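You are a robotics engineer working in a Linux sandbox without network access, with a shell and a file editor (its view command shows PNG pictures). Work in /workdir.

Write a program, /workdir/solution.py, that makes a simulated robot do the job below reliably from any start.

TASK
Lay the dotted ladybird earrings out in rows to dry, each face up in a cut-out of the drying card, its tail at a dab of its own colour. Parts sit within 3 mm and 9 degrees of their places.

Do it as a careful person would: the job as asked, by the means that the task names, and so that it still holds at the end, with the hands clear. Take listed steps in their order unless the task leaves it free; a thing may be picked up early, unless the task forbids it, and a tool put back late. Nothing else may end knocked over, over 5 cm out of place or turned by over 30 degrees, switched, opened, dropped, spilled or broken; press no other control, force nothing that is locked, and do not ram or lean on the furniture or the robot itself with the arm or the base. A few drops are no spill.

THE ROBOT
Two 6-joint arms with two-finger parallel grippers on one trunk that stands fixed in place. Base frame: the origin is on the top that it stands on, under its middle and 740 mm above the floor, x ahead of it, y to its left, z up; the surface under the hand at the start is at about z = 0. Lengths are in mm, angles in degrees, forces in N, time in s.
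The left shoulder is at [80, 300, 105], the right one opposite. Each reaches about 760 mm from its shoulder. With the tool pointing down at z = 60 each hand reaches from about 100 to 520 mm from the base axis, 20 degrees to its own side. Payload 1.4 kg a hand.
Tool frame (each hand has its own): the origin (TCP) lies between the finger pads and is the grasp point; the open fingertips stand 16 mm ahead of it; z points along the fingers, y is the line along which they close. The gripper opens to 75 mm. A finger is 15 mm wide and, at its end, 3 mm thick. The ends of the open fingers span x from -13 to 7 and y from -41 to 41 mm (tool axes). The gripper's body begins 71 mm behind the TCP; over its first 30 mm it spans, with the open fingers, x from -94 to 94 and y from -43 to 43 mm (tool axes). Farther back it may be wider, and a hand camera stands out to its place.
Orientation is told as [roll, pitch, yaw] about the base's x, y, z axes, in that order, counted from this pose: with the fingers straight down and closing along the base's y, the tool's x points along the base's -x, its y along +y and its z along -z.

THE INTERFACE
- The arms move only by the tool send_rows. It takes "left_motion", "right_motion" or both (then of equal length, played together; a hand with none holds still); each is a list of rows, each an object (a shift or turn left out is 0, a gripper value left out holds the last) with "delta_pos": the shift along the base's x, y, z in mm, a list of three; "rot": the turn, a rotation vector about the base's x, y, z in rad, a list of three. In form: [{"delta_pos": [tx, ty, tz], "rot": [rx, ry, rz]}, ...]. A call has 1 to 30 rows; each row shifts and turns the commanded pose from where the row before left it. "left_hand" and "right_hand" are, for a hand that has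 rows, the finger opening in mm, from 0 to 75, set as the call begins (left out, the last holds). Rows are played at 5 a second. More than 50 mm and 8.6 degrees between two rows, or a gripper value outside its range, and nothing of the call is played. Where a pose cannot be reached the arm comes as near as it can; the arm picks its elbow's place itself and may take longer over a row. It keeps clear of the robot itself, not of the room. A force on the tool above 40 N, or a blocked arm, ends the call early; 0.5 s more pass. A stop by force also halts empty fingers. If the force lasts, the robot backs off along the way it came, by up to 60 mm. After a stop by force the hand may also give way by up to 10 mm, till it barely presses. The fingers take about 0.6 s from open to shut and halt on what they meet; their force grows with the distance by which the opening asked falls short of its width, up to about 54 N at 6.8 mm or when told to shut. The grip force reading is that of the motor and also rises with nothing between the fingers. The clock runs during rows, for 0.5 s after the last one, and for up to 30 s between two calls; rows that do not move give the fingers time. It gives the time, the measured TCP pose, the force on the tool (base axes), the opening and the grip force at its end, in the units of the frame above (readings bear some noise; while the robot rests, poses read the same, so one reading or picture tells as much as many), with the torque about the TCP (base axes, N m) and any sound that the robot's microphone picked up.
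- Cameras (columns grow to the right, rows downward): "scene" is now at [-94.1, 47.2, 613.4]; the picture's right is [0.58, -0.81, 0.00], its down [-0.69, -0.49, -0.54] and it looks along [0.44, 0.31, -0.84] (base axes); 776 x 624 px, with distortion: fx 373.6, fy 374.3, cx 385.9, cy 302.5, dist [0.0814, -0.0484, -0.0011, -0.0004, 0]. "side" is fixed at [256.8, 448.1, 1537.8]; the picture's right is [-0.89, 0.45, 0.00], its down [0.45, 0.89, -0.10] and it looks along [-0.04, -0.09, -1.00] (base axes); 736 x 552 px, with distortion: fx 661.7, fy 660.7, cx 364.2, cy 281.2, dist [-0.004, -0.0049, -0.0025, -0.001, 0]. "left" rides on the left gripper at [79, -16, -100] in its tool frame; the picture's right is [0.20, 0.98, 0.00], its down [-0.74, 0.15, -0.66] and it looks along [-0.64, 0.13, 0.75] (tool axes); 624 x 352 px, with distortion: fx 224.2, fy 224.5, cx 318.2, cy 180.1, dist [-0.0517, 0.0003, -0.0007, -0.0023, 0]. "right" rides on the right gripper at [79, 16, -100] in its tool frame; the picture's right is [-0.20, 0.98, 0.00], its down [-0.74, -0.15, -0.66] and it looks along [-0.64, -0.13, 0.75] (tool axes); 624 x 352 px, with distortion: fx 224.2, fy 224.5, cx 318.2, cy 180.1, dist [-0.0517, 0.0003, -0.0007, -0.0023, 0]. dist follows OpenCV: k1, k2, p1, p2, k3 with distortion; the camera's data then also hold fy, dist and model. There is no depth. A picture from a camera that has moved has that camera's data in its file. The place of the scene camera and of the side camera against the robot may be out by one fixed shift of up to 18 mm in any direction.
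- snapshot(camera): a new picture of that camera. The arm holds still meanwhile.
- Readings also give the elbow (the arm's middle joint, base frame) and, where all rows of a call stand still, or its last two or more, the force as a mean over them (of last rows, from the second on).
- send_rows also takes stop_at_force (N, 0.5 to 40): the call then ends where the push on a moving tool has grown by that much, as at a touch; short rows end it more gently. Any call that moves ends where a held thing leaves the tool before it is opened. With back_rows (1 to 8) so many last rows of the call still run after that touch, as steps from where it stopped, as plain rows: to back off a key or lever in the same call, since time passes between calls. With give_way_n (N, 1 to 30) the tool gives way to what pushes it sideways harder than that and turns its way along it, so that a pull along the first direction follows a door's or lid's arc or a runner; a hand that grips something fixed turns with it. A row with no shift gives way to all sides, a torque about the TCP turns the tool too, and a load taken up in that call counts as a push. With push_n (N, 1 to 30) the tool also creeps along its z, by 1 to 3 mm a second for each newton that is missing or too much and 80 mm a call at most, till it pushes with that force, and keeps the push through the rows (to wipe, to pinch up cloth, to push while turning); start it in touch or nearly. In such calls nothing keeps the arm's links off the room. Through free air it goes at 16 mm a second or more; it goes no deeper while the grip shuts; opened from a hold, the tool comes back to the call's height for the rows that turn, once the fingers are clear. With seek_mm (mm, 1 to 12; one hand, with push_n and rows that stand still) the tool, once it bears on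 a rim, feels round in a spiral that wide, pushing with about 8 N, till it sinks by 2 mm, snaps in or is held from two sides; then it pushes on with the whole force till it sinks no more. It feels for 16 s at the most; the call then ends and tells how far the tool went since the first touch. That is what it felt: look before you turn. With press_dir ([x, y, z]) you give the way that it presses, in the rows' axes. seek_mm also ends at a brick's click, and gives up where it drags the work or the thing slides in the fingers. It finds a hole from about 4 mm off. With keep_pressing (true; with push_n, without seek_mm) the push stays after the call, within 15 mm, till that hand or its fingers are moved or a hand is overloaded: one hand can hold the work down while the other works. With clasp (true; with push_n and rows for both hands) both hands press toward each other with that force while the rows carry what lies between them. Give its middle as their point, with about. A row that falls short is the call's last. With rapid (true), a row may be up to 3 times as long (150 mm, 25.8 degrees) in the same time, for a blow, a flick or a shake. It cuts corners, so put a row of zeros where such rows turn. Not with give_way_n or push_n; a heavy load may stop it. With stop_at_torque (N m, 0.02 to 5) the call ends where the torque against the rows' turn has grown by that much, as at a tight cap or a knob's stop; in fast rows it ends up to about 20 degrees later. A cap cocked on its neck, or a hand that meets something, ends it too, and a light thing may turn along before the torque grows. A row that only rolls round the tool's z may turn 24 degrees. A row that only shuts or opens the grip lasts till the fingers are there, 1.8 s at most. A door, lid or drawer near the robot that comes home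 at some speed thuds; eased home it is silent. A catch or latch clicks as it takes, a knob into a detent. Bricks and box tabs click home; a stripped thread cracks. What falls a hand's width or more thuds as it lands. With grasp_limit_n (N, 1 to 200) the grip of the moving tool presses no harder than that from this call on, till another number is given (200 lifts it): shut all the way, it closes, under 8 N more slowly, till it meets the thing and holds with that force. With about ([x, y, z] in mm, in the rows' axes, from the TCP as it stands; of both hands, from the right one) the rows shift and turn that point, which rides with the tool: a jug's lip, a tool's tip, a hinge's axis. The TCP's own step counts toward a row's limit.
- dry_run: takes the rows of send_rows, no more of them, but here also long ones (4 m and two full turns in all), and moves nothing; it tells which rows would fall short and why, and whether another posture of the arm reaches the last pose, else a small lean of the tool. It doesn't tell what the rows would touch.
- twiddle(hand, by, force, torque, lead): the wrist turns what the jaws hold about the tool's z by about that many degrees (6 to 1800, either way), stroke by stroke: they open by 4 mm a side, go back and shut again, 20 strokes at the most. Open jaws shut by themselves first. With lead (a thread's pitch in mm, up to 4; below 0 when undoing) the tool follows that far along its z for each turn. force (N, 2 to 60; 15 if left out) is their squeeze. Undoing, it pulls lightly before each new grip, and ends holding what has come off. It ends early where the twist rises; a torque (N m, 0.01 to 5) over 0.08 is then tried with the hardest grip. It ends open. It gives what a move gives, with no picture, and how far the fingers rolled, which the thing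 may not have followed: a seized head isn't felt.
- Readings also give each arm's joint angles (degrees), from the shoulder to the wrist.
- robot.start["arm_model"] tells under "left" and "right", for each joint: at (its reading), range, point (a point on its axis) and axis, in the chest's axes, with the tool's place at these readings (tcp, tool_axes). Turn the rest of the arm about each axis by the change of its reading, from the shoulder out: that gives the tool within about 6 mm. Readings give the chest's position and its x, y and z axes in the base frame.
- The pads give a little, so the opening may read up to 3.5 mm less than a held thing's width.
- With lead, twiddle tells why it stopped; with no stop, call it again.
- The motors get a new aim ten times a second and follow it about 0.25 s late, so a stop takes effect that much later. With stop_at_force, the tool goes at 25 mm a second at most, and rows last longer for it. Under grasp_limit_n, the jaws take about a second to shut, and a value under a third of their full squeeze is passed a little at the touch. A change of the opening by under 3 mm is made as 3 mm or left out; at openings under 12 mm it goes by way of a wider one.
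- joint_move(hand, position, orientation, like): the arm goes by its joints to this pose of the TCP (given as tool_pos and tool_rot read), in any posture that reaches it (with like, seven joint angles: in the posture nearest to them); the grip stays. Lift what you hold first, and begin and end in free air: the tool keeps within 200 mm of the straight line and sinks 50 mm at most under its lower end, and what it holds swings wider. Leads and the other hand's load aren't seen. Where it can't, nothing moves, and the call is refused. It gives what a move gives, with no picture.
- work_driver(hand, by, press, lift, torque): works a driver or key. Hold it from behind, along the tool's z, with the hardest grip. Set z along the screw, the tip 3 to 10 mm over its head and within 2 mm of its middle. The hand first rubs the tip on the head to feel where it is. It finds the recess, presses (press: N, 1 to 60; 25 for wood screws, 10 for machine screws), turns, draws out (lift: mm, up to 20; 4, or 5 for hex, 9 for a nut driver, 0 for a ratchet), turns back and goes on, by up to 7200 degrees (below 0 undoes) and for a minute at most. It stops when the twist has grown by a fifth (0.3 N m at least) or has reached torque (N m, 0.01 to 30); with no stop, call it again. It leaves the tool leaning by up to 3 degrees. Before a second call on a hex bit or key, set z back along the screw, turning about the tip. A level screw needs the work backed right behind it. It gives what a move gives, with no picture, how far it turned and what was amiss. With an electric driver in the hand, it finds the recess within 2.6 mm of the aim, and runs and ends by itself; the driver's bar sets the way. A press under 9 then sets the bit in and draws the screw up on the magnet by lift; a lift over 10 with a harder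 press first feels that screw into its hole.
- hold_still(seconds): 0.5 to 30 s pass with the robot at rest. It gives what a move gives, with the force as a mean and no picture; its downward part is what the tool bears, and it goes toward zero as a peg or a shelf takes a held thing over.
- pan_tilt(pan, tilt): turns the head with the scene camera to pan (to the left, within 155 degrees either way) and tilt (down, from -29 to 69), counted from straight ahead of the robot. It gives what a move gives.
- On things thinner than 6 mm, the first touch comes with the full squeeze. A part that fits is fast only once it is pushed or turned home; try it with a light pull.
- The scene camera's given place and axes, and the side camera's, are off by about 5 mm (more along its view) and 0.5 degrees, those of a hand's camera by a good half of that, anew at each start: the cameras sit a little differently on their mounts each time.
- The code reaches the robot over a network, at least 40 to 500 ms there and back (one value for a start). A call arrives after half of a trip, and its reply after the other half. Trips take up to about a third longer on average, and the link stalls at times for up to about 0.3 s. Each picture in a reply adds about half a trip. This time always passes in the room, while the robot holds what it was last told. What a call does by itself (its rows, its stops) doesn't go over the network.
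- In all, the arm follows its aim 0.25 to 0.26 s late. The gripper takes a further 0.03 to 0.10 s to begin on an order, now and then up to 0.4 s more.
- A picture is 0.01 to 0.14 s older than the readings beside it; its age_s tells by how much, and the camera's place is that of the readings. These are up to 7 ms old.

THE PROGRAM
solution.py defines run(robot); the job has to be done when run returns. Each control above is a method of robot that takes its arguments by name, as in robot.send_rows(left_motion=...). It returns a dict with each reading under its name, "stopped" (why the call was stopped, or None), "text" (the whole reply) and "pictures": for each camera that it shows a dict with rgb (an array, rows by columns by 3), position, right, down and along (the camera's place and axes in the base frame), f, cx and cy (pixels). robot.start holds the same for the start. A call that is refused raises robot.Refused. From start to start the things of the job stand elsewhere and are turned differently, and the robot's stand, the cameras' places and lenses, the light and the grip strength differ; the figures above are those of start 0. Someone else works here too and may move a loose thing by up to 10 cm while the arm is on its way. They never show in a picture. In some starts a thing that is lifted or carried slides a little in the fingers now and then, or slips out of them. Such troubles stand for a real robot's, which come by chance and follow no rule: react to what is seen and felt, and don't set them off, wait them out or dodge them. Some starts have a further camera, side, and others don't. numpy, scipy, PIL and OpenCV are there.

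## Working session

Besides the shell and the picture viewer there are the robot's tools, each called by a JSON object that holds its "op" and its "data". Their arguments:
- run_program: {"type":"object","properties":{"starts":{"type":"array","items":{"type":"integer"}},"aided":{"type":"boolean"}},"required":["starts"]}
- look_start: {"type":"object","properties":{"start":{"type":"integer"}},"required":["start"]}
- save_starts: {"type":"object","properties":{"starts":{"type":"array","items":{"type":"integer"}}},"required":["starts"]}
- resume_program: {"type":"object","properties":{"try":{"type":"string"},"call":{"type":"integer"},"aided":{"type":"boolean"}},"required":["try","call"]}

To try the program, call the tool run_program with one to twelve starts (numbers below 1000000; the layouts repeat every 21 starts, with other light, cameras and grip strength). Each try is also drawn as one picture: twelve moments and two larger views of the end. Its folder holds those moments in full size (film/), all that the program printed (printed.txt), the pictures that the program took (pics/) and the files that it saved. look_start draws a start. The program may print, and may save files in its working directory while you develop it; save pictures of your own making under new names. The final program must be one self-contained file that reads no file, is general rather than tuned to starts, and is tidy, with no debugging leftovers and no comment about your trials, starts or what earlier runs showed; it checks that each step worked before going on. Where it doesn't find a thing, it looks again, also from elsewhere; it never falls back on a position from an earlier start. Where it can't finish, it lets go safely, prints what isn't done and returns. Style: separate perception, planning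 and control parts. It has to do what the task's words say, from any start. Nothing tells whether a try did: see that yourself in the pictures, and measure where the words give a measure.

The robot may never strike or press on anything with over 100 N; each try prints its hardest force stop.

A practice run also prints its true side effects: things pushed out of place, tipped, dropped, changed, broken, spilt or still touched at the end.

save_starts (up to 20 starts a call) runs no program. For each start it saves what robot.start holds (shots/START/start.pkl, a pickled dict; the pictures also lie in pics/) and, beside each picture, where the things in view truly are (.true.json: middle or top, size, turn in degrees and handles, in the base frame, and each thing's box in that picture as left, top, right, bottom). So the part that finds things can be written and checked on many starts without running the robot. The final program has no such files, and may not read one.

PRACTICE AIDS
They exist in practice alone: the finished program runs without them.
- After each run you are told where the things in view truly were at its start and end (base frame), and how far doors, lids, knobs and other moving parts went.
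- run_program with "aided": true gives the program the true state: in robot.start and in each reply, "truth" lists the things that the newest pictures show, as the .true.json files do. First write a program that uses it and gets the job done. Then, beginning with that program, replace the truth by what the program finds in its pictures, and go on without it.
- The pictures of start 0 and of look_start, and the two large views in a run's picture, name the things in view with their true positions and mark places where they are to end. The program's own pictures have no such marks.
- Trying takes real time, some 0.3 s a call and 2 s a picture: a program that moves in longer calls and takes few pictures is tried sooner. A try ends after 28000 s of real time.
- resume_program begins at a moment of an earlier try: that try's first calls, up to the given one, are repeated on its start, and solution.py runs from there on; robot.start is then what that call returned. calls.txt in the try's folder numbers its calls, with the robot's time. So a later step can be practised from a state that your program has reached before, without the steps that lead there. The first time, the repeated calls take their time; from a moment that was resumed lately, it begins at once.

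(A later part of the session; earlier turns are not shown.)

{"op": "run_program", "data": {"starts": [180,181,182,183,184,185,186,187,188]}}

```text
start 180: the program ran to its end; ended at 1040 s after 632 calls; force stops 0; side effects: none; picture: runs/032_start180/film.png
truly, at the start (base frame, mm): drying card middle [234.0, 198.0, 6.0], turned -90.0 degrees; red ladybird earring middle [157.0, -47.0, 5.0], turned 103.0 degrees; red ladybird earring middle [43.0, -139.0, 5.0], turned -165.0 degrees; yellow ladybird earring middle [280.0, 561.0, 5.0], turned -1.0 degrees; yellow ladybird earring middle [103.0, 424.0, 5.0], turned 81.0 degrees; green ladybird earring middle [-38.0, 142.0, 5.0], turned -141.0 degrees; green ladybird earring middle [120.0, 542.0, 5.0], turned -95.0 degrees; white ladybird earring middle [365.0, 52.0, 5.0], turned -56.0 degrees; white ladybird earring middle [460.0, 484.0, 5.0], turned -111.0 degrees; green ladybird earring middle [365.0, -118.0, 5.0], turned -108.0 degrees; green ladybird earring middle [-53.0, 415.0, 5.0], turned -51.0 degrees; white ladybird earring middle [249.0, -74.0, 5.0], turned -115.0 degrees; white ladybird earring middle [325.0, 448.0, 5.0], turned -72.0 degrees; red ladybird earring middle [252.0, -123.0, 5.0], turned -84.0 degrees; red ladybird earring middle [235.0, -18.0, 5.0], turned -127.0 degrees; yellow ladybird earring middle [363.0, 387.0, 5.0], turned -102.0 degrees
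truly, at the end (base frame, mm): drying card middle [234.0, 198.0, 6.0], turned -90.0 degrees; red ladybird earring middle [203.0, 144.0, 13.0], turned -90.0 degrees; red ladybird earring middle [283.0, 289.0, 13.0], turned -91.0 degrees; yellow ladybird earring middle [281.0, 215.0, 13.0], turned -90.0 degrees; yellow ladybird earring middle [203.0, 72.0, 13.0], turned -91.0 degrees; green ladybird earring middle [281.0, 180.0, 13.0], turned -90.0 degrees; green ladybird earring middle [205.0, 288.0, 13.0], turned -91.0 degrees; white ladybird earring middle [281.0, 72.0, 13.0], turned -90.0 degrees; white ladybird earring middle [205.0, 253.0, 13.0], turned -90.0 degrees; green ladybird earring middle [205.0, 324.0, 13.0], turned -90.0 degrees; green ladybird earring middle [281.0, 144.0, 13.0], turned -90.0 degrees; white ladybird earring middle [281.0, 108.0, 13.0], turned -91.0 degrees; white ladybird earring middle [203.0, 217.0, 13.0], turned -90.0 degrees; red ladybird earring middle [282.0, 324.0, 13.0], turned -90.0 degrees; red ladybird earring middle [203.0, 179.0, 13.0], turned -91.0 degrees; yellow ladybird earring middle [282.0, 252.0, 13.0], turned -88.0 degrees
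All earrings lie in their cut-outs.

start 181: the program ran to its end; ended at 1007 s after 674 calls; force stops 0; side effects: none; picture: runs/032_start181/film.png
truly, at the start (base frame, mm): drying card middle [247.0, 361.0, 6.0], turned -89.0 degrees; red ladybird earring middle [157.0, 130.0, 5.0], turned -138.0 degrees; red ladybird earring middle [242.0, 89.0, 5.0], turned 56.0 degrees; yellow ladybird earring middle [339.0, 678.0, 5.0], turned -135.0 degrees; yellow ladybird earring middle [111.0, 607.0, 5.0], turned 133.0 degrees; green ladybird earring middle [88.0, 86.0, 5.0], turned 86.0 degrees; green ladybird earring middle [241.0, 627.0, 5.0], turned -100.0 degrees; white ladybird earring middle [324.0, 114.0, 5.0], turned 1.0 degrees; white ladybird earring middle [439.0, 630.0, 5.0], turned -52.0 degrees; green ladybird earring middle [475.0, 45.0, 5.0], turned -163.0 degrees; green ladybird earring middle [189.0, 577.0, 5.0], turned -172.0 degrees; white ladybird earring middle [399.0, 38.0, 5.0], turned -106.0 degrees; white ladybird earring middle [369.0, 569.0, 5.0], turned -63.0 degrees; red ladybird earring middle [278.0, 11.0, 5.0], turned 76.0 degrees; red ladybird earring middle [406.0, 196.0, 5.0], turned 73.0 degrees; yellow ladybird earring middle [396.0, 408.0, 5.0], turned -101.0 degrees
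truly, at the end (base frame, mm): drying card middle [247.0, 361.0, 6.0], turned -89.0 degrees; red ladybird earring middle [294.0, 452.0, 13.0], turned -89.0 degrees; red ladybird earring middle [293.0, 487.0, 13.0], turned -89.0 degrees; yellow ladybird earring middle [220.0, 270.0, 13.0], turned -88.0 degrees; yellow ladybird earring middle [220.0, 234.0, 13.0], turned -89.0 degrees; green ladybird earring middle [215.0, 450.0, 13.0], turned -89.0 degrees; green ladybird earring middle [297.0, 308.0, 13.0], turned -89.0 degrees; white ladybird earring middle [216.0, 414.0, 13.0], turned -89.0 degrees; white ladybird earring middle [217.0, 378.0, 13.0], turned -89.0 degrees; green ladybird earring middle [295.0, 344.0, 13.0], turned -89.0 degrees; green ladybird earring middle [214.0, 486.0, 13.0], turned -89.0 degrees; white ladybird earring middle [298.0, 236.0, 13.0], turned -89.0 degrees; white ladybird earring middle [298.0, 272.0, 13.0], turned -89.0 degrees; red ladybird earring middle [218.0, 342.0, 13.0], turned -89.0 degrees; red ladybird earring middle [219.0, 306.0, 13.0], turned -88.0 degrees; yellow ladybird earring middle [295.0, 380.0, 13.0], turned -88.0 degrees
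All earrings lie in their cut-outs.

start 182: the program ran to its end; ended at 4950 s after 2668 calls; force stops 0; side effects: none; picture: runs/032_start182/film.png
truly, at the start (base frame, mm): drying card middle [270.0, 351.0, 6.0], turned -90.0 degrees; red ladybird earring middle [275.0, 141.0, 5.0], turned -153.0 degrees; red ladybird earring middle [24.0, 157.0, 5.0], turned -141.0 degrees; yellow ladybird earring middle [198.0, 769.0, 5.0], turned -142.0 degrees; yellow ladybird earring middle [145.0, 623.0, 5.0], turned 153.0 degrees; green ladybird earring middle [104.0, 176.0, 5.0], turned 79.0 degrees; green ladybird earring middle [293.0, 696.0, 5.0], turned -106.0 degrees; white ladybird earring middle [449.0, 129.0, 5.0], turned -68.0 degrees; white ladybird earring middle [510.0, 705.0, 5.0], turned -70.0 degrees; green ladybird earring middle [413.0, 21.0, 5.0], turned -118.0 degrees; green ladybird earring middle [68.0, 476.0, 5.0], turned -144.0 degrees; white ladybird earring middle [446.0, 84.0, 5.0], turned -94.0 degrees; white ladybird earring middle [231.0, 565.0, 5.0], turned -156.0 degrees; red ladybird earring middle [281.0, 43.0, 5.0], turned 154.0 degrees; red ladybird earring middle [358.0, 156.0, 5.0], turned -123.0 degrees; yellow ladybird earring middle [378.0, 599.0, 5.0], turned -148.0 degrees
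truly, at the end (base frame, mm): drying card middle [270.0, 351.0, 6.0], turned -90.0 degrees; red ladybird earring middle [239.0, 333.0, 13.0], turned -90.0 degrees; red ladybird earring middle [240.0, 298.0, 13.0], turned -90.0 degrees; yellow ladybird earring middle [318.0, 404.0, 13.0], turned -89.0 degrees; yellow ladybird earring middle [239.0, 261.0, 13.0], turned -90.0 degrees; green ladybird earring middle [240.0, 478.0, 13.0], turned -91.0 degrees; green ladybird earring middle [319.0, 334.0, 13.0], turned -90.0 degrees; white ladybird earring middle [317.0, 262.0, 13.0], turned -90.0 degrees; white ladybird earring middle [572.0, 763.0, 5.0], turned -49.0 degrees; green ladybird earring middle [317.0, 297.0, 13.0], turned -90.0 degrees; green ladybird earring middle [240.0, 441.0, 13.0], turned -90.0 degrees; white ladybird earring middle [317.0, 225.0, 13.0], turned -90.0 degrees; white ladybird earring middle [239.0, 407.0, 13.0], turned -89.0 degrees; red ladybird earring middle [318.0, 477.0, 13.0], turned -90.0 degrees; red ladybird earring middle [317.0, 442.0, 13.0], turned -89.0 degrees; yellow ladybird earring middle [318.0, 369.0, 13.0], turned -89.0 degrees
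Not done: no earring was seated at these dabs: white

start 183: the program ran to its end; ended at 1436 s after 971 calls; force stops 0; side effects: none; picture: runs/032_start183/film.png
truly, at the start (base frame, mm): drying card middle [261.0, -48.0, 6.0], turned -90.0 degrees; red ladybird earring middle [395.0, -128.0, 5.0], turned -111.0 degrees; red ladybird earring middle [258.0, -254.0, 5.0], turned -127.0 degrees; yellow ladybird earring middle [340.0, 256.0, 5.0], turned -130.0 degrees; yellow ladybird earring middle [169.0, 320.0, 5.0], turned -61.0 degrees; green ladybird earring middle [293.0, 331.0, 5.0], turned 150.0 degrees; white ladybird earring middle [412.0, -201.0, 5.0], turned -8.0 degrees; white ladybird earring middle [445.0, 325.0, 5.0], turned 137.0 degrees; green ladybird earring middle [347.0, -317.0, 5.0], turned -6.0 degrees; green ladybird earring middle [141.0, 76.0, 5.0], turned -156.0 degrees; white ladybird earring middle [402.0, -337.0, 5.0], turned -106.0 degrees; white ladybird earring middle [385.0, 207.0, 5.0], turned -89.0 degrees; red ladybird earring middle [238.0, -339.0, 5.0], turned -70.0 degrees; red ladybird earring middle [345.0, -260.0, 5.0], turned -121.0 degrees; yellow ladybird earring middle [445.0, 93.0, 5.0], turned -174.0 degrees; yellow ladybird earring middle [172.0, 182.0, 5.0], turned -43.0 degrees
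truly, at the end (base frame, mm): drying card middle [261.0, -47.0, 6.0], turned -90.0 degrees; red ladybird earring middle [310.0, 78.0, 13.0], turned -91.0 degrees; red ladybird earring middle [231.0, -66.0, 13.0], turned -91.0 degrees; yellow ladybird earring middle [309.0, -30.0, 13.0], turned -91.0 degrees; yellow ladybird earring middle [309.0, 6.0, 13.0], turned -89.0 degrees; green ladybird earring middle [310.0, -65.0, 13.0], turned -88.0 degrees; green ladybird earring middle [232.0, 42.0, 13.0], turned -90.0 degrees; white ladybird earring middle [231.0, -29.0, 13.0], turned -90.0 degrees; white ladybird earring middle [308.0, -138.0, 13.0], turned -91.0 degrees; green ladybird earring middle [308.0, -102.0, 13.0], turned -91.0 degrees; green ladybird earring middle [232.0, 79.0, 13.0], turned -90.0 degrees; white ladybird earring middle [308.0, -174.0, 13.0], turned -91.0 degrees; white ladybird earring middle [230.0, 7.0, 13.0], turned -90.0 degrees; red ladybird earring middle [230.0, -102.0, 13.0], turned -91.0 degrees; red ladybird earring middle [310.0, 42.0, 13.0], turned -93.0 degrees; yellow ladybird earring middle [230.0, -137.0, 13.0], turned -91.0 degrees
All earrings lie in their cut-outs.

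start 184: the program ran to its end; ended at 1191 s after 738 calls; force stops 0; side effects: none; picture: runs/032_start184/film.png
truly, at the start (base frame, mm): drying card middle [297.0, -28.0, 6.0], turned -91.0 degrees; red ladybird earring middle [155.0, -121.0, 5.0], turned -93.0 degrees; red ladybird earring middle [226.0, -305.0, 5.0], turned -148.0 degrees; yellow ladybird earring middle [342.0, 305.0, 5.0], turned 108.0 degrees; yellow ladybird earring middle [218.0, 232.0, 5.0], turned 24.0 degrees; green ladybird earring middle [86.0, -141.0, 5.0], turned 47.0 degrees; green ladybird earring middle [342.0, 251.0, 5.0], turned -76.0 degrees; white ladybird earring middle [442.0, -202.0, 5.0], turned 127.0 degrees; white ladybird earring middle [480.0, 316.0, 5.0], turned -41.0 degrees; green ladybird earring middle [377.0, -317.0, 5.0], turned -148.0 degrees; green ladybird earring middle [134.0, 6.0, 5.0], turned -93.0 degrees; white ladybird earring middle [496.0, -303.0, 5.0], turned 94.0 degrees; white ladybird earring middle [367.0, 167.0, 5.0], turned -46.0 degrees; red ladybird earring middle [215.0, -361.0, 5.0], turned -67.0 degrees; red ladybird earring middle [373.0, -241.0, 5.0], turned -103.0 degrees; yellow ladybird earring middle [432.0, 160.0, 5.0], turned -151.0 degrees
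truly, at the end (base frame, mm): drying card middle [297.0, -28.0, 6.0], turned -91.0 degrees; red ladybird earring middle [348.0, 60.0, 13.0], turned -91.0 degrees; red ladybird earring middle [267.0, -47.0, 13.0], turned -91.0 degrees; yellow ladybird earring middle [346.0, -12.0, 13.0], turned -92.0 degrees; yellow ladybird earring middle [265.0, -118.0, 13.0], turned -92.0 degrees; green ladybird earring middle [344.0, -83.0, 13.0], turned -91.0 degrees; green ladybird earring middle [269.0, 98.0, 13.0], turned -91.0 degrees; white ladybird earring middle [268.0, -10.0, 13.0], turned -91.0 degrees; white ladybird earring middle [342.0, -155.0, 13.0], turned -92.0 degrees; green ladybird earring middle [345.0, -47.0, 13.0], turned -91.0 degrees; green ladybird earring middle [268.0, 63.0, 13.0], turned -90.0 degrees; white ladybird earring middle [344.0, -119.0, 13.0], turned -92.0 degrees; white ladybird earring middle [268.0, 26.0, 13.0], turned -91.0 degrees; red ladybird earring middle [266.0, -82.0, 13.0], turned -92.0 degrees; red ladybird earring middle [348.0, 97.0, 13.0], turned -91.0 degrees; yellow ladybird earring middle [346.0, 24.0, 13.0], turned -91.0 degrees
All earrings lie in their cut-outs.

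start 185: the program ran to its end; ended at 1252 s after 700 calls; force stops 0; side effects: none; picture: runs/032_start185/film.png
truly, at the start (base frame, mm): drying card middle [215.0, 235.0, 6.0], turned 86.0 degrees; red ladybird earring middle [250.0, 4.0, 5.0], turned -22.0 degrees; red ladybird earring middle [166.0, -68.0, 5.0], turned -129.0 degrees; yellow ladybird earring middle [403.0, 553.0, 5.0], turned 30.0 degrees; yellow ladybird earring middle [305.0, 624.0, 5.0], turned 49.0 degrees; green ladybird earring middle [35.0, 89.0, 5.0], turned 28.0 degrees; green ladybird earring middle [292.0, 551.0, 5.0], turned -7.0 degrees; white ladybird earring middle [507.0, 25.0, 5.0], turned -72.0 degrees; white ladybird earring middle [363.0, 635.0, 5.0], turned 179.0 degrees; green ladybird earring middle [449.0, -40.0, 5.0], turned 153.0 degrees; green ladybird earring middle [99.0, 465.0, 5.0], turned -70.0 degrees; white ladybird earring middle [342.0, -41.0, 5.0], turned 151.0 degrees; white ladybird earring middle [368.0, 390.0, 5.0], turned -162.0 degrees; red ladybird earring middle [278.0, -99.0, 5.0], turned 103.0 degrees; red ladybird earring middle [347.0, 85.0, 5.0], turned -170.0 degrees; yellow ladybird earring middle [388.0, 487.0, 5.0], turned -108.0 degrees
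truly, at the end (base frame, mm): drying card middle [215.0, 235.0, 6.0], turned 86.0 degrees; red ladybird earring middle [161.0, 148.0, 13.0], turned 85.0 degrees; red ladybird earring middle [249.0, 286.0, 13.0], turned 85.0 degrees; yellow ladybird earring middle [255.0, 358.0, 13.0], turned 86.0 degrees; yellow ladybird earring middle [166.0, 220.0, 13.0], turned 86.0 degrees; green ladybird earring middle [237.0, 107.0, 13.0], turned 86.0 degrees; green ladybird earring middle [172.0, 293.0, 13.0], turned 86.0 degrees; white ladybird earring middle [174.0, 328.0, 13.0], turned 86.0 degrees; white ladybird earring middle [177.0, 364.0, 13.0], turned 86.0 degrees; green ladybird earring middle [168.0, 256.0, 13.0], turned 86.0 degrees; green ladybird earring middle [240.0, 142.0, 13.0], turned 85.0 degrees; white ladybird earring middle [242.0, 179.0, 13.0], turned 85.0 degrees; white ladybird earring middle [244.0, 215.0, 13.0], turned 86.0 degrees; red ladybird earring middle [246.0, 251.0, 13.0], turned 86.0 degrees; red ladybird earring middle [159.0, 112.0, 13.0], turned 86.0 degrees; yellow ladybird earring middle [252.0, 322.0, 13.0], turned 86.0 degrees
All earrings lie in their cut-outs.

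start 186: the program ran to its end; ended at 1305 s after 806 calls; force stops 0; side effects: none; picture: runs/032_start186/film.png
truly, at the start (base frame, mm): drying card middle [332.0, -28.0, 6.0], turned -87.0 degrees; red ladybird earring middle [275.0, -233.0, 5.0], turned 90.0 degrees; red ladybird earring middle [224.0, -278.0, 5.0], turned 127.0 degrees; yellow ladybird earring middle [329.0, 283.0, 5.0], turned 29.0 degrees; yellow ladybird earring middle [225.0, 233.0, 5.0], turned -168.0 degrees; green ladybird earring middle [175.0, -204.0, 5.0], turned -167.0 degrees; green ladybird earring middle [326.0, 227.0, 5.0], turned -95.0 degrees; white ladybird earring middle [422.0, -231.0, 5.0], turned -56.0 degrees; white ladybird earring middle [439.0, 288.0, 5.0], turned -142.0 degrees; green ladybird earring middle [444.0, -372.0, 5.0], turned 67.0 degrees; green ladybird earring middle [112.0, 105.0, 5.0], turned 4.0 degrees; white ladybird earring middle [414.0, -280.0, 5.0], turned -87.0 degrees; white ladybird earring middle [390.0, 167.0, 5.0], turned 77.0 degrees; red ladybird earring middle [378.0, -346.0, 5.0], turned -69.0 degrees; red ladybird earring middle [346.0, -240.0, 5.0], turned 86.0 degrees; yellow ladybird earring middle [465.0, 223.0, 5.0], turned 29.0 degrees
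truly, at the end (base frame, mm): drying card middle [332.0, -28.0, 6.0], turned -87.0 degrees; red ladybird earring middle [304.0, -83.0, 13.0], turned -86.0 degrees; red ladybird earring middle [302.0, -47.0, 13.0], turned -87.0 degrees; yellow ladybird earring middle [306.0, -119.0, 13.0], turned -88.0 degrees; yellow ladybird earring middle [377.0, 28.0, 13.0], turned -88.0 degrees; green ladybird earring middle [380.0, -43.0, 13.0], turned -88.0 degrees; green ladybird earring middle [296.0, 97.0, 13.0], turned -88.0 degrees; white ladybird earring middle [387.0, -151.0, 13.0], turned -90.0 degrees; white ladybird earring middle [384.0, -115.0, 13.0], turned -88.0 degrees; green ladybird earring middle [383.0, -79.0, 13.0], turned -88.0 degrees; green ladybird earring middle [297.0, 61.0, 13.0], turned -88.0 degrees; white ladybird earring middle [301.0, -12.0, 13.0], turned -88.0 degrees; white ladybird earring middle [299.0, 25.0, 13.0], turned -87.0 degrees; red ladybird earring middle [374.0, 100.0, 13.0], turned -87.0 degrees; red ladybird earring middle [375.0, 65.0, 13.0], turned -87.0 degrees; yellow ladybird earring middle [379.0, -8.0, 13.0], turned -87.0 degrees
All earrings lie in their cut-outs.

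start 187: the program ran to its end; ended at 1540 s after 817 calls; force stops 0; side effects: none; picture: runs/032_start187/film.png
truly, at the start (base frame, mm): drying card middle [241.0, -42.0, 6.0], turned -101.0 degrees; red ladybird earring middle [265.0, -275.0, 5.0], turned -141.0 degrees; yellow ladybird earring middle [264.0, 365.0, 5.0], turned 34.0 degrees; yellow ladybird earring middle [182.0, 266.0, 5.0], turned 83.0 degrees; green ladybird earring middle [52.0, -145.0, 5.0], turned 122.0 degrees; green ladybird earring middle [306.0, 290.0, 5.0], turned -103.0 degrees; white ladybird earring middle [423.0, -232.0, 5.0], turned -1.0 degrees; white ladybird earring middle [388.0, 280.0, 5.0], turned 126.0 degrees; green ladybird earring middle [496.0, -282.0, 5.0], turned 37.0 degrees; green ladybird earring middle [78.0, 52.0, 5.0], turned -146.0 degrees; white ladybird earring middle [355.0, -324.0, 5.0], turned 103.0 degrees; white ladybird earring middle [405.0, 125.0, 5.0], turned -78.0 degrees; red ladybird earring middle [278.0, -348.0, 5.0], turned -162.0 degrees; red ladybird earring middle [368.0, -254.0, 5.0], turned -69.0 degrees; yellow ladybird earring middle [378.0, 178.0, 5.0], turned -119.0 degrees; yellow ladybird earring middle [193.0, 181.0, 5.0], turned -75.0 degrees
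truly, at the end (base frame, mm): drying card middle [241.0, -42.0, 6.0], turned -101.0 degrees; red ladybird earring middle [201.0, -90.0, 13.0], turned -102.0 degrees; red ladybird earring middle [311.0, 73.0, 13.0], turned -102.0 degrees; yellow ladybird earring middle [292.0, -34.0, 13.0], turned -101.0 degrees; yellow ladybird earring middle [195.0, -126.0, 13.0], turned -101.0 degrees; green ladybird earring middle [284.0, -68.0, 13.0], turned -99.0 degrees; green ladybird earring middle [228.0, 52.0, 13.0], turned -100.0 degrees; white ladybird earring middle [265.0, -175.0, 13.0], turned -100.0 degrees; white ladybird earring middle [272.0, -139.0, 13.0], turned -100.0 degrees; green ladybird earring middle [278.0, -104.0, 13.0], turned -100.0 degrees; green ladybird earring middle [234.0, 87.0, 13.0], turned -101.0 degrees; white ladybird earring middle [215.0, -19.0, 13.0], turned -100.0 degrees; white ladybird earring middle [220.0, 16.0, 13.0], turned -99.0 degrees; red ladybird earring middle [208.0, -54.0, 13.0], turned -101.0 degrees; red ladybird earring middle [305.0, 37.0, 13.0], turned -103.0 degrees; yellow ladybird earring middle [298.0, 2.0, 13.0], turned -99.0 degrees
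All earrings lie in their cut-outs.

start 188: the program ran to its end; ended at 1316 s after 813 calls; force stops 0; side effects: none; picture: runs/032_start188/film.png
truly, at the start (base frame, mm): drying card middle [239.0, -47.0, 6.0], turned 137.0 degrees; red ladybird earring middle [272.0, -282.0, 5.0], turned -129.0 degrees; red ladybird earring middle [179.0, -313.0, 5.0], turned -8.0 degrees; yellow ladybird earring middle [477.0, 189.0, 5.0], turned -91.0 degrees; yellow ladybird earring middle [53.0, 160.0, 5.0], turned -125.0 degrees; green ladybird earring middle [207.0, -249.0, 5.0], turned -127.0 degrees; green ladybird earring middle [230.0, 313.0, 5.0], turned -68.0 degrees; white ladybird earring middle [408.0, -269.0, 5.0], turned -56.0 degrees; white ladybird earring middle [395.0, 356.0, 5.0], turned 80.0 degrees; green ladybird earring middle [411.0, -314.0, 5.0], turned 87.0 degrees; green ladybird earring middle [208.0, 187.0, 5.0], turned 162.0 degrees; white ladybird earring middle [439.0, -368.0, 5.0], turned 9.0 degrees; white ladybird earring middle [379.0, 247.0, 5.0], turned -124.0 degrees; red ladybird earring middle [279.0, -343.0, 5.0], turned 154.0 degrees; red ladybird earring middle [335.0, -272.0, 5.0], turned -139.0 degrees; yellow ladybird earring middle [292.0, 240.0, 5.0], turned -76.0 degrees
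truly, at the end (base frame, mm): drying card middle [239.0, -47.0, 6.0], turned 137.0 degrees; red ladybird earring middle [271.0, -144.0, 13.0], turned 137.0 degrees; red ladybird earring middle [221.0, 12.0, 13.0], turned 137.0 degrees; yellow ladybird earring middle [246.0, -120.0, 13.0], turned 136.0 degrees; yellow ladybird earring middle [168.0, 62.0, 13.0], turned 137.0 degrees; green ladybird earring middle [325.0, -87.0, 13.0], turned 137.0 degrees; green ladybird earring middle [167.0, -45.0, 13.0], turned 137.0 degrees; white ladybird earring middle [141.0, -20.0, 13.0], turned 138.0 degrees; white ladybird earring middle [299.0, -63.0, 13.0], turned 137.0 degrees; green ladybird earring middle [351.0, -111.0, 13.0], turned 136.0 degrees; green ladybird earring middle [193.0, -70.0, 13.0], turned 136.0 degrees; white ladybird earring middle [115.0, 5.0, 13.0], turned 138.0 degrees; white ladybird earring middle [273.0, -37.0, 13.0], turned 137.0 degrees; red ladybird earring middle [298.0, -170.0, 13.0], turned 136.0 degrees; red ladybird earring middle [246.0, -13.0, 13.0], turned 137.0 degrees; yellow ladybird earring middle [195.0, 37.0, 13.0], turned 137.0 degrees
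All earrings lie in their cut-outs.
```

```bash
cd /workdir; cmp solution.py runs/032_start182/solution.py && echo same; cat runs/032_start182/printed.txt; ls runs/032_start182/film; ls runs/032_start182/pics/*.png | wc -l; ls runs/032_start182/pics/ | grep "scene.png" | sort -n | tr '\n' ' '; cat runs/032_start182/pics/014_scene.json | head -50
```

```text
same
Not done: no earring was seated at these dabs: white
00_0s.png
01_1625s.png
02_2371s.png
03_3082s.png
04_3496s.png
05_3737s.png
06_4183s.png
07_4273s.png
08_4380s.png
09_4422s.png
10_4817s.png
11_4950s.png
768
000_scene.png 014_scene.png 016_scene.png 018_scene.png 070_scene.png 072_scene.png 074_scene.png 638_scene.png 640_scene.png 642_scene.png 677_scene.png 679_scene.png 681_scene.png 697_scene.png 699_scene.png 701_scene.png 974_scene.png 976_scene.png 978_scene.png 1022_scene.png 1024_scene.png 1026_scene.png 1042_scene.png 1044_scene.png 1046_scene.png 1106_scene.png 1108_scene.png 1110_scene.png 1122_scene.png 1124_scene.png 1126_scene.png 1302_scene.png 1304_scene.png 1306_scene.png 1337_scene.png 1339_scene.png 1341_scene.png 1404_scene.png 1406_scene.png 1408_scene.png 1465_scene.png 1467_scene.png 1469_scene.png 1482_scene.png 1484_scene.png 1486_scene.png 1694_scene.png 1696_scene.png 1698_scene.png 1720_scene.png 1722_scene.png 1724_scene.png 1780_scene.png 1782_scene.png 1784_scene.png 1796_scene.png 1798_scene.png 1800_scene.png 1995_scene.png 1997_scene.png 1999_scene.png 2026_scene.png 2028_scene.png 2030_scene.png 2070_scene.png 2072_scene.png 2074_scene.png 2130_scene.png 2132_scene.png 2134_scene.png 2147_scene.png 2149_scene.png 2151_scene.png 2350_scene.png 2352_scene.png 2354_scene.png 2376_scene.png 2378_scene.png 2380_scene.png 2393_scene.png 2395_scene.png 2397_scene.png 2454_scene.png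 2456_scene.png 2458_scene.png 2471_scene.png 2473_scene.png 2475_scene.png 2671_scene.png 2673_scene.png 2675_scene.png 2700_scene.png 2702_scene.png 2704_scene.png {"position": [-108.5, 61.5, 612.7], "right": [0.7668, -0.6419, 0.0], "down": [-0.5445, -0.6505, -0.5296], "along": [0.3399, 0.4061, -0.8483], "f": 359.7, "cx": 385.9, "cy": 302.5, "fy": 360.5, "dist": [0.0814, -0.0484, -0.0011, -0.0004, 0], "model": "radial", "age_s": 0.103}
```

View /workdir/runs/032_start182/film.png

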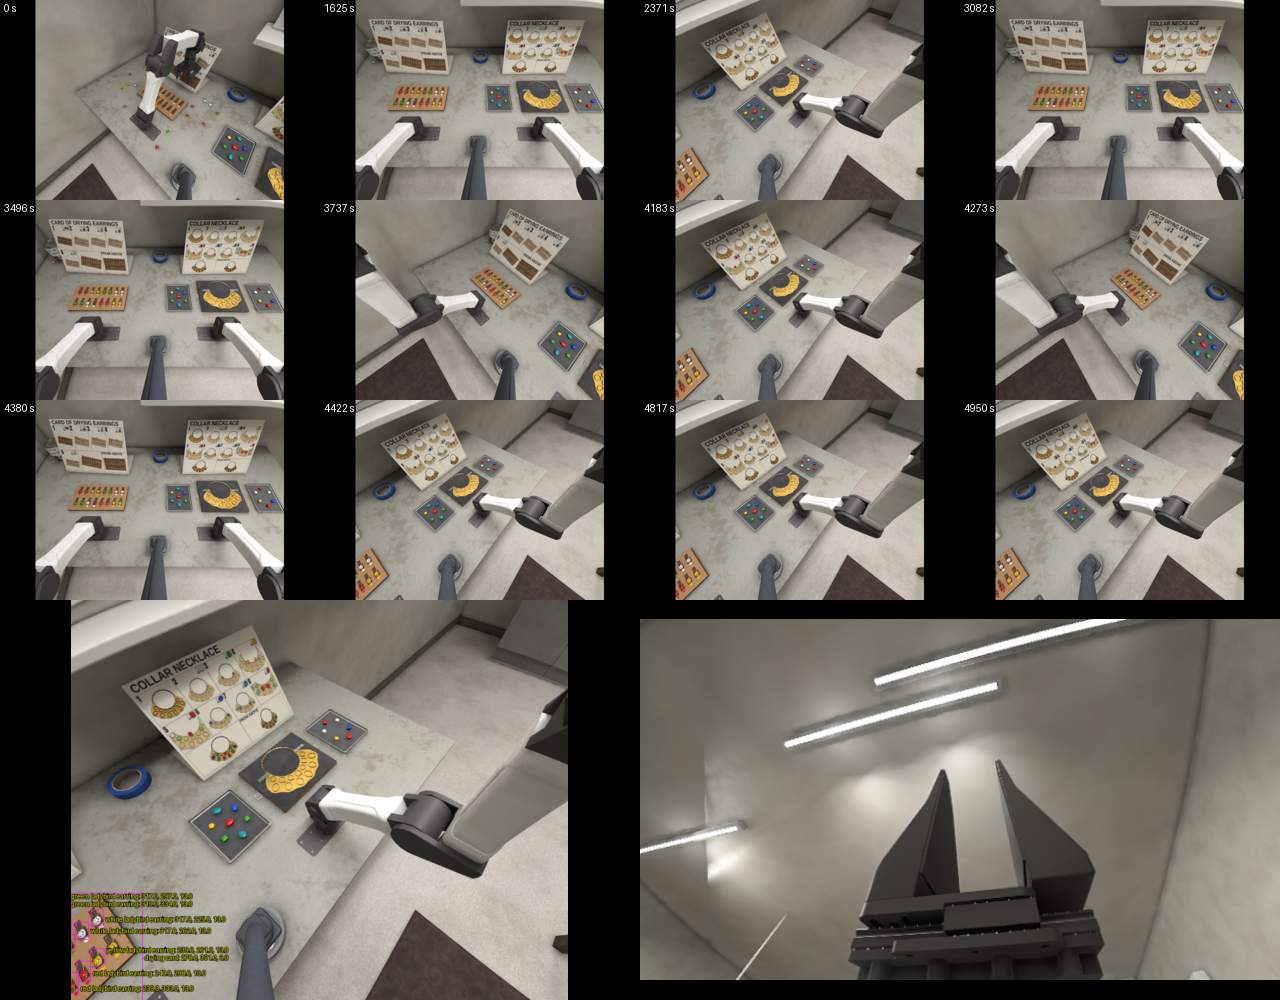

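```bash
cd /workdir; cat src/50_plan.py
```

```text
# ======================================================================================
# Planning
# ======================================================================================

WIDE_OPEN, OPEN = 75.0, 30.0
HOVER, DROP = 36.0, SLOT_DEPTH + 2.0
HOME, UPRIGHT, PARK = rad(np.array([(0, -20, 110, 82, 0, 0), (0, -36, 88, 10, 0, 0), (0, -50, 58, 10, 0, 0)]))
LOOP = np.array([23.5, 0.0, 0.0])
BARRED = 1000.0               # the cost from which a posture may not be used


def grasp_pose(turn, pitch):
    """The tool in an earring's frame, with the lowest part of the fingertips beside the body's middle."""
    turn, pitch = np.broadcast_arrays(turn, pitch)
    axes = axis_turn(2, turn) @ axis_turn(1, pitch) @ TOOL_DOWN
    along = -4.5 * np.clip(pitch / rad(15), -1, 1)
    anchor = TIP + along[..., None] * (1, 0, 0)
    height = (6.2 - np.abs(along)) * np.abs(np.sin(pitch))
    return pose(axes, height[..., None] * (0, 0, 1) - (axes @ anchor[..., None])[..., 0])


def grasp_choices():
    """All grasps of the body, what each costs to pick with, and what more to seat with.

    Midway between across and lengthwise, the oval body would be squeezed out of the fingers.
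    """
    end, skew, pitch = (grid.ravel() for grid in np.meshgrid(
        (0, 180), (0, 13, -13, 26, -26, 39, -39, 66, -66, 78, -78, 90), (0, 10, -10, 20, -20, 29, -29, 33, -38, -45)))
    askew = np.minimum((skew / 22) ** 2, 3.5 + ((90 - np.abs(skew)) / 22) ** 2)
    picking = askew + (pitch / 20) ** 2 + np.sqrt(askew) * np.abs(pitch) / 27 + 0.7 * np.maximum(-30 - pitch, 0)
    seating = (skew / 16) ** 2 + (np.minimum(pitch, 0) / 13) ** 2 + (np.maximum(pitch, 0) / 30) ** 2
    seating[(np.abs(skew) > 45) | (pitch < -30)] = np.inf
    return grasp_pose(rad(end + skew), rad(pitch)), picking, seating


def loop_choices():
    """All ways to stand the shut fingertips in the hook's loop, what each costs, and where it puts the wrist."""
    turn, pitch, lean = (grid.ravel() for grid in np.meshgrid(
        np.arange(0, 360, 15), (0, 10, 20, 29, 33), (0, 10, -10, 20, -20, 30, -30)))
    axes = pose(axis_turn(2, rad(turn)) @ axis_turn(1, rad(pitch)) @ axis_turn(0, rad(lean)) @ TOOL_DOWN)
    ends = apply(axes, TIP + np.mgrid[-6.2:6:25j, -3:3:13j, 0:1].reshape(3, -1).T)
    below_wire = ends[..., 2:] < ends[..., 2:].min(1, keepdims=True) + 2 * HOOK_HEIGHT
    least, most = np.where(below_wire, ends, np.inf).min(1), np.where(below_wire, ends, -np.inf).max(1)
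    grips = pose(place=LOOP - np.c_[(least + most)[:, :2] / 2, least[:, 2]]) @ axes
    length, width, _ = (most - least).T
    costs = (lean / 14) ** 2 + (np.maximum(width - 6, 0) / 0.7) ** 2 + (np.maximum(length - 7, 0) / 3) ** 2
    usable = costs < 7
    return grips[usable], costs[usable], apply(grips[usable], -WRIST_TO_TCP[None])[:, 0] - LOOP


GRASPS, PICK_COSTS, SEAT_COSTS = grasp_choices()
LOOP_GRIPS, LOOP_COSTS, LOOP_WRISTS = loop_choices()
EARRING_SPHERES = np.array([(-1.5, 0, 0, 10), (2.5, 0, 0, 10), (18, 0, -3, 6), (27, 0, -3, 6)], float)


def nearness(clearance, least, ample, scale):
    """A cost that starts below the ample clearance and bars what is below the least."""
    return (np.maximum(ample - clearance, 0) / scale) ** 2 + BARRED * (clearance < least)


def evenly(kinematics, path):
    """A dense path thinned out to one posture a row, slower toward its ends."""
    tools = kinematics.tool(path)
    steps = pose_step(inverse(tools[:-1]) @ tools[1:])
    rows = np.max([np.linalg.norm(steps[:, :3], axis=1) / 34, np.linalg.norm(steps[:, 3:], axis=1) / rad(6.5),
                   np.abs(np.diff(path, axis=0)).max(1) / rad(6.5)], 0)
    along = np.r_[0, np.cumsum(rows + 1e-6)]
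    inner = np.linspace(0, along[-1], int(along[-1]) + 2)
    stops = np.r_[0.4 * inner[1], inner[1:-1], along[-1] - 0.4 * inner[1], along[-1]]
    return np.stack([np.interp(stops, along, joint) for joint in path.T], -1)


@dataclass
class Transfer:
    """One move of an earring: into a cut-out, or to a spot on the table where it is easier to take."""
    arm: object
    grasp: np.ndarray
    cost: float
    slot: int = None
    spot: np.ndarray = None
    dragged: bool = False     # whether it is drawn along by its hook instead of being lifted


class Planner:
    """Chooses postures and paths that keep clear of the robot, the room and the work."""

    RELAY_COST, DRAG_COST, SWITCH_COST = 4.0, 7.0, 3.0
    VIEW_SHIFTS = np.array([(x, y, 0.0) for x, ys in ((0, (0, 60, -60, 110, -110)), (45, (0, 70, -70)), (-70, (0,)))
                            for y in ys])
    VIA_LEAST = np.r_[-np.pi, 130, HOVER + CARD_TOP, rad([135, -35, -110])]
    VIA_MOST = np.r_[np.pi, 470, 220, rad([215, 35, 110])]
    VIA_SPREAD = np.r_[rad(14), 60, 35, rad([14, 12, 35])]

    def __init__(self, scene, arms):
        self.scene, self.arms = scene, arms
        self.rng = np.random.default_rng(0)
        self.failures = []

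    def avoid(self, arm, links, cost=12):
        """Note a posture at which something went wrong."""
        if np.isfinite(links).all():
            self.failures.append((arm, links, cost))

    @staticmethod
    def bulk(arm, joints, opening):
        """Centres and radii of the spheres that fill hand, wrist and forearm, in that order."""
        _, fore, wrist, tool = arm.kinematics.frames(joints)
        parts = ((tool, hand_spheres(opening, arm.model.mount[:3, 3])), (wrist, WRIST_SPHERES), (fore, FORE_SPHERES))
        return (np.concatenate([apply(frame, spheres[:, :3]) for frame, spheres in parts], -2),
                np.concatenate([spheres[:, 3] for _, spheres in parts]))

    def robot_clearance(self, arm, links, opening):
        """How near the arm comes to itself, the stands, the mast and the other, parked arm.

        Round the postures that dry runs have refused, it is taken to come that much nearer.
        """
        asked, links = len(links), np.vstack([links, *arm.refused])
        centres, radii = self.bulk(arm, links, opening)
        count = len(radii) - len(FORE_SPHERES) - 2
        hand = apply(inverse(arm.kinematics.frames(links)[0]), centres[:, :count])
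        own = np.minimum(to_segment(hand, *UPPER_ARM[:2]) - UPPER_ARM[2],
                         np.linalg.norm(hand, axis=-1) - SHOULDER_RADIUS) - radii[:count]
        other = next(each for each in self.arms if each is not arm).kinematics
        capsules = [MAST, MAST_FOOT, *arm_capsules(other, PARK)[:4]]
        for foot in (each.kinematics.base * (1, 1, 0) for each in self.arms):
            capsules += [(foot + STAND[0], foot + STAND[1], STAND[2]), (foot + (0, 0, 104), foot + (0, 0, 106), 57.0)]
        gaps = np.min([to_segment(centres, a, b) - radius for a, b, radius in capsules], 0) - radii
        clearance, overrated = np.split(np.minimum(own.min(-1), gaps.min(-1)), [asked])
        likeness = np.exp(-(cdist(links[:asked], links[asked:]) / rad(14)) ** 2)
        return clearance - (likeness * (overrated + 8)).max(1, initial=0)

    def work_clearance(self, centres, radii, spare):
        """How near the hand comes to the card, the earrings but the spare one, and the table."""
        bottoms = centres[..., 2] - radii
        clearance = bottoms[:, FINGERTIP_SPHERES:].min(-1) - 4
        poses, spheres = np.nonzero(bottoms < 26)
        points = centres[poses, spheres]
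        gaps = to_box(apply(inverse(self.scene.card), points) + (0, 0, 20), np.r_[CARD_HALF, 20])
        gaps[(spheres < FINGERTIP_SPHERES) & (gaps > -2.5 + radii[spheres]) & (points[:, 2] > CARD_TOP)] = np.inf
        lumps = apply(self.scene.others(spare), EARRING_SPHERES[:, :3])
        for lump, radius in zip(np.moveaxis(lumps, 1, 0), EARRING_SPHERES[:, 3]):
            gaps = np.minimum(gaps, cdist(points, lump).min(-1, initial=np.inf) - radius)
        np.minimum.at(clearance, poses, gaps - radii[spheres])
        return clearance

    def mistrust(self, arm, links):
        """A cost for how like these postures are to those at which something went wrong."""
        return sum(cost * np.exp(-((links - failed) ** 2).sum(-1) / rad(14) ** 2)
                   for failed_arm, failed, cost in self.failures if failed_arm is arm)

    def risk(self, arm, links, opening=OPEN, spare=None, most_mistrust=np.inf):
        """A cost for how near these postures come to the joints' ends, to obstacles and to past failures."""
        slack = arm.kinematics.slack(links)
        risks, usable = np.full(slack.shape, np.inf), slack > rad(1.5)
        links = links[usable]
        centres, radii = self.bulk(arm, arm.model.true_joints(links), opening)
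        centres = apply(arm.model.stand, centres)
        doubt = 0.0 if arm.calibrated else 25.0
        room = self.scene.room
        risks[usable] = (nearness(np.degrees(slack[usable]), 4, 10, 3)
                         + nearness(self.robot_clearance(arm, links, opening), -2, 22, 6)
                         + nearness((room.wall_clearance(centres) - radii).min(-1) - doubt, 2, 35, 7)
                         + nearness((room.clearance(centres) - radii).min(-1) - doubt, -25, 30, 9)
                         + nearness(self.work_clearance(centres, radii, spare), -np.inf, 5, 1.5)
                         + np.minimum(self.mistrust(arm, links), most_mistrust))
        return risks

    def grasp_risk(self, arm, tools, spare):
        """The risk of coming down to these tool poses from above."""
        links = arm.model.solve(np.array([tools, raised(tools, HOVER)]))
        reach = np.linalg.norm(tools[..., :2, 3] - arm.kinematics.base[:2], axis=-1)
        return self.risk(arm, links, OPEN, spare).max(0) + (reach / 400) ** 4

    def switch_cost(self, arm):
        return self.SWITCH_COST * (arm.parked + (not arm.calibrated))

    def pick_costs(self, earring, places):
        """For each arm, the cost of each grasp of the earring if it lay at these places."""
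        return np.array([self.grasp_risk(arm, places[..., None, :, :] @ GRASPS, earring) + PICK_COSTS
                         + self.switch_cost(arm) for arm in self.arms])

    def transfer(self, earring):
        """The best next transfer that takes this earring toward a cut-out of its colour, or None."""
        picks = self.pick_costs(earring, earring.place)
        on_table = earring.place[2, 3] == 0
        drag_cost = self.DRAG_COST * (1 + earring.handled / 3)
        if on_table and picks.min() > drag_cost:
            drag = self.drag(earring, drag_cost)
            if drag.cost < min(picks.min(), BARRED):
                return drag
        slots = self.scene.open_slots(earring.colour)
        seats = raised(self.scene.card @ SEATS[slots], DROP)[:, None] @ GRASPS
        puts = [self.grasp_risk(arm, seats, earring) + SEAT_COSTS for arm in self.arms]
        options = []
        if on_table:
            for arm, pick, put in zip(self.arms, picks, puts):
                slot, grasp = np.unravel_index(np.argmin(pick + put), put.shape)
                options.append(Transfer(arm, GRASPS[grasp], (pick + put)[slot, grasp], slot=slots[slot]))
        relay_cost = self.RELAY_COST * (1 + earring.handled)
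        if all(option.cost > picks.min() + np.min(puts) + relay_cost for option in options):
            options += self.relays(earring, picks, [put.min(0) + PICK_COSTS for put in puts], relay_cost)
        return min((option for option in options if option.cost < BARRED), key=lambda o: o.cost, default=None)

    def drag(self, earring, drag_cost):
        """The best way to draw the earring along with the shut fingertips in its hook, counting the next pick.

        The wrist has to lead, or the fingertips would dig into the table.
        """
        ways = axis_turn(2, rad([-40, -20, 0, 20, 40]))[:, :, 0]
        spots = earring.place @ pose(place=40 * ways)
        cramped = self.elbow_room(apply(spots, EARRING_SPHERES[:, :3]), earring).min(1) < 6
        onward = self.pick_costs(earring, spots).min((0, 2)) + BARRED * cramped + (ways[:, 1] / 0.6) ** 2
        trailing = ways @ LOOP_WRISTS.T < 15
        options = []
        for arm in self.arms:
            first = self.grasp_risk(arm, earring.place @ LOOP_GRIPS, earring)
            best = np.argsort(first + LOOP_COSTS + BARRED * trailing.all(0))[:40]
            risks = np.maximum(first[best], self.grasp_risk(arm, spots[:, None] @ LOOP_GRIPS[best], earring))
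            total = risks + LOOP_COSTS[best] + onward[:, None] + BARRED * trailing[:, best]
            spot, grip = np.unravel_index(total.argmin(), total.shape)
            cost = total[spot, grip] + drag_cost + self.switch_cost(arm)
            options.append(Transfer(arm, LOOP_GRIPS[best[grip]], cost, spot=spots[spot], dragged=True))
        return min(options, key=lambda option: option.cost)

    def relays(self, earring, picks, puts, relay_cost):
        """For each arm, the best way to lay the earring where it can be taken for its cut-out."""
        spots = self.free_spots(earring, 40)
        carry = (apart(spots, earring.place) + apart(spots, self.scene.card)) / 400

        def costs(arm, grasp_costs):
            best = np.argsort(grasp_costs)[:4]
            best = best[grasp_costs[best] < BARRED]
            table = np.full((len(spots), len(GRASPS)), np.inf)
            table[:, best] = self.grasp_risk(arm, spots[:, None] @ GRASPS[best], earring) + grasp_costs[best]
            return table

        onward = [costs(arm, put).min(1) for arm, put in zip(self.arms, puts)]
        options = []
        for arm, pick in zip(self.arms, picks):
            rest = np.min([cost + self.SWITCH_COST * (other is not arm) for other, cost in zip(self.arms, onward)], 0)
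            total = costs(arm, pick) + (rest + carry + relay_cost)[:, None]
            if total.size:
                spot, grasp = np.unravel_index(total.argmin(), total.shape)
                options.append(Transfer(arm, GRASPS[grasp], total[spot, grasp], spot=spots[spot]))
        return options

    def from_stands(self, points):
        return np.min([to_box((points - arm.kinematics.base)[..., :2], PLATE_HALF) for arm in self.arms], 0)

    def elbow_room(self, points, earring):
        """How much bare table there is round these points, this earring aside."""
        room = self.scene.room
        others = np.linalg.norm(points[..., None, :] - self.scene.others(earring)[:, :3, 3], axis=-1)
        return np.min([self.scene.from_card(points), room.clearance(points) - 15, room.wall_clearance(points) - 40,
                       others.min(-1, initial=np.inf) - 15, self.from_stands(points)], 0)

    def free_spots(self, earring, count):
        """Poses on roomy parts of the table, spread out from near the earring, in all turns."""
        points = np.mgrid[120:500:20, -700:700:20, 0:1].reshape(3, -1).T.astype(float)
        points = points[~self.scene.unseen[self.scene.room.top.cells(points)]]
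        room = self.elbow_room(points, earring)
        points = points[room > min(50, np.percentile(room, 97))]
        ends = np.array([earring.place[:3, 3], self.scene.card[:3, 3]])
        chosen = []
        for point in points[np.argsort(cdist(points, ends) @ (1.0, 0.7))]:
            if len(chosen) < count and all(np.linalg.norm(point - other) > 50 for other in chosen):
                chosen.append(point)
        x, y, _ = np.array(chosen).T[..., None]
        return flat_pose(x, y, rad(np.arange(0, 360, 24))).reshape(-1, 4, 4)

    def resting_spot(self, arm, earring, held):
        """The best place nearby to put a held earring down."""
        spots = self.free_spots(earring, 25)
        costs = self.grasp_risk(arm, spots @ inverse(held), earring) + apart(spots, arm.tool) / 100
        return spots[costs.argmin()]

    def in_sight(self, arm, cameras, points):
        """Which of the points the arm's camera has well in view from these poses."""
        seen = apply(inverse(cameras), points)
        clear = (np.abs(seen[..., :2]) < seen[..., 2:] * (1.15, 0.62)).all(-1)
        clear[clear] = ~hand_cover(arm.model.mount, OPEN, 3.0)(seen[clear])
        lines = points + np.multiply.outer(np.linspace(0.05, 1, 10), cameras[..., None, :3, 3] - points)
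        for base in (each.kinematics.base for each in self.arms):
            clear &= to_segment(lines, base * (1, 1, 0), base).min(0) > SHOULDER_RADIUS + 6
        return clear

    def view(self, arm, place, heights, slope=None):
        """The cost, the tool pose and the risk of this arm's best view of a place from one of these heights,
        near this slope of sight if one is given. A view keeps farther from the robot than a grasp may."""
        turn, pitch, height, shift = (grid.ravel() for grid in np.meshgrid(
            rad(np.arange(0, 360, 20)), rad([-30, -15, 0, 15, 30]), heights, np.arange(len(self.VIEW_SHIFTS))))
        shift = self.VIEW_SHIFTS[shift]
        tools = flat_pose(*place[:2], turn, place[2] + height) @ pose(place=shift) @ grasp_pose(0.0, pitch)
        links, cameras = arm.model.solve(tools), tools @ arm.model.mount
        links[~self.in_sight(arm, cameras, place[None] + DOME_MIDDLE)[:, 0]] = np.nan
        risks = self.risk(arm, links)
        usable = risks < BARRED
        risks[usable] += nearness(self.robot_clearance(arm, arm.model.true_joints(links[usable]), OPEN), -np.inf, 32, 9)
        costs = (risks + ((pitch - rad(8)) / rad(22)) ** 2 + np.abs(height - heights[0]) / 25
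                 + (shift ** 2).sum(1) / 50 ** 2
                 + 0.5 * np.nan_to_num(np.abs(links - (HOME if arm.parked else arm.links)).max(1))
                 + np.linalg.norm(place[:2] - arm.kinematics.base[:2]) / 100 + self.switch_cost(arm))
        if slope is not None:
            costs += (((sight_slope(cameras, place) - slope) / 0.17) ** 2).sum(1)
        return costs.min(), tools[costs.argmin()], risks[costs.argmin()]

    def remoteness(self, points):
        """The distance from the nearest arm, counted longer for an arm that isn't at work."""
        return np.min([np.linalg.norm((points - arm.kinematics.base)[..., :2], axis=-1) + 100 * self.switch_cost(arm)
                       for arm in self.arms], 0)

    def urgency(self, earring):
        """A rank for which earring to go on with: those already looked at, then the near ones."""
        place = earring.place[:3, 3]
        return earring.handled > 3, not earring.checked, self.scene.from_card(place)[0] > 340, self.remoteness(place)

    def lookouts(self):
        """Points to search with a hand's camera: those that the scene camera can't see, and all."""
        room = self.scene.room
        points = room.top.points[::6, ::6].reshape(-1, 3) * (1, 1, 0)
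        reach = cdist(points, [arm.kinematics.base * (1, 1, 0) for arm in self.arms]).min(1)
        from_card, from_mast = self.scene.from_card(points), to_segment(points, *MAST_FOOT[:2]) - MAST_FOOT[2]
        points = points[room.is_table(points) & (self.from_stands(points) > 8) & (from_mast > 25)
                        & (reach > 62) & (reach < 560) & (from_card > 8) & (from_card < 400)]
        return points[self.scene.unseen[room.top.cells(points)]], points

    def next_lookout(self, points):
        return points[np.argmin(self.remoteness(points) + self.scene.from_card(points))]

    def card_views(self, arm, count):
        """Safe tool poses, as unlike as can be, from which the hand's camera sees the card well."""
        size, card = 3000, self.scene.card
        turns = axis_turn(2, self.rng.uniform(-np.pi, np.pi, size))
        leans = step_pose(np.c_[np.zeros((size, 3)), self.rng.uniform(-1, 1, (size, 2)) * rad(22), np.zeros(size)])
        places = card[:3, 3] + np.c_[self.rng.normal(0, 110, (size, 2)), self.rng.uniform(70, 125, size)]
        tools = pose(turns, places) @ leans @ pose(TOOL_DOWN)
        links = arm.model.solve(tools)
        edges = apply(inverse(tools @ arm.model.mount) @ card, EDGE_POINTS[::8])
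        shown = (np.abs(edges[..., :2]) < edges[..., 2:] * (1.3, 0.72)).all(-1)
        sight = (shown * np.minimum(220 / np.linalg.norm(edges, axis=-1), 1) ** 2).mean(1)
        costs = self.risk(arm, links, WIDE_OPEN) + 12 * np.maximum(0.6 - sight, 0)
        pool = np.argsort(costs)[:max(4 * count, int((costs < 1).sum()))]
        pool = pool[costs[pool] < BARRED]
        chosen = list(pool[:1])
        while 0 < len(chosen) < count:
            chosen.append(pool[cdist(links[pool], links[chosen]).min(1).argmax()])
        return tools[sorted(chosen, key=lambda index: links[index, 5])]

    def route(self, arm, goal, opening, least_rounds):
        """Link angles, one a row, along a clear way to the goal links; None if none is found.

        The arm has come from HOME, so that is free whatever the map of the room makes of it.
        """
        kinematics = arm.kinematics
        ends = np.array([arm.links, goal])
        first, last = kinematics.stance(ends)
        first_risk, last_risk = np.fmin(self.risk(arm, ends, opening, most_mistrust=18), 2 * BARRED)
        if last_risk >= BARRED and goal is not HOME:
            return None
        allowed = np.interp(np.arange(1, 31), (0, 8, 22, 30), (first_risk, 0, 0, last_risk))
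        allowed[:4], allowed[-4:] = first_risk, last_risk

        def paths_by(vias, count):
            corners = np.concatenate([np.tile(first, (len(vias), 1, 1)), vias, np.tile(last, (len(vias), 1, 1))], 1)
            stances = np.linspace(corners[:, :-1], corners[:, 1:], count + 1, axis=2)[:, :, 1:]
            return kinematics.posture(stances.reshape(len(vias), -1, 6))

        def judge(vias):
            paths = paths_by(vias, 10)
            risks = self.risk(arm, paths, opening, most_mistrust=18)
            excess = np.maximum(risks - allowed, 0).max(1)
            length = np.nan_to_num(np.linalg.norm(np.diff(paths, axis=1) * (2, 2, 2, 1, 1, 0.7), axis=-1)).sum(1)
            height = (arm.held is not None) * vias[..., 2].max(1) / 20
            return excess, excess + 2 * np.minimum(risks, BARRED).mean(1) + length + height

        best = np.linspace(first, last, 4)[1:3].clip(self.VIA_LEAST, self.VIA_MOST)
        (excess,), (cost,) = judge(best[None])
        spread = self.VIA_SPREAD
        for rounds in range(7):
            if excess < 1 and rounds >= least_rounds:
                break
            noise = 0.7 * (self.rng.normal(size=(70, 2, 6)) + self.rng.normal(size=(70, 1, 6)))
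            vias = (best + spread * noise).clip(self.VIA_LEAST, self.VIA_MOST)
            excesses, costs = judge(vias)
            if costs.min() < cost:
                best, excess, cost = vias[costs.argmin()], excesses[costs.argmin()], costs.min()
            if cost < BARRED:
                spread = 0.7 * spread
        if not excess < 25:
            return None
        return evenly(kinematics, np.vstack([arm.links, paths_by(best[None], 40)[0]]))
```

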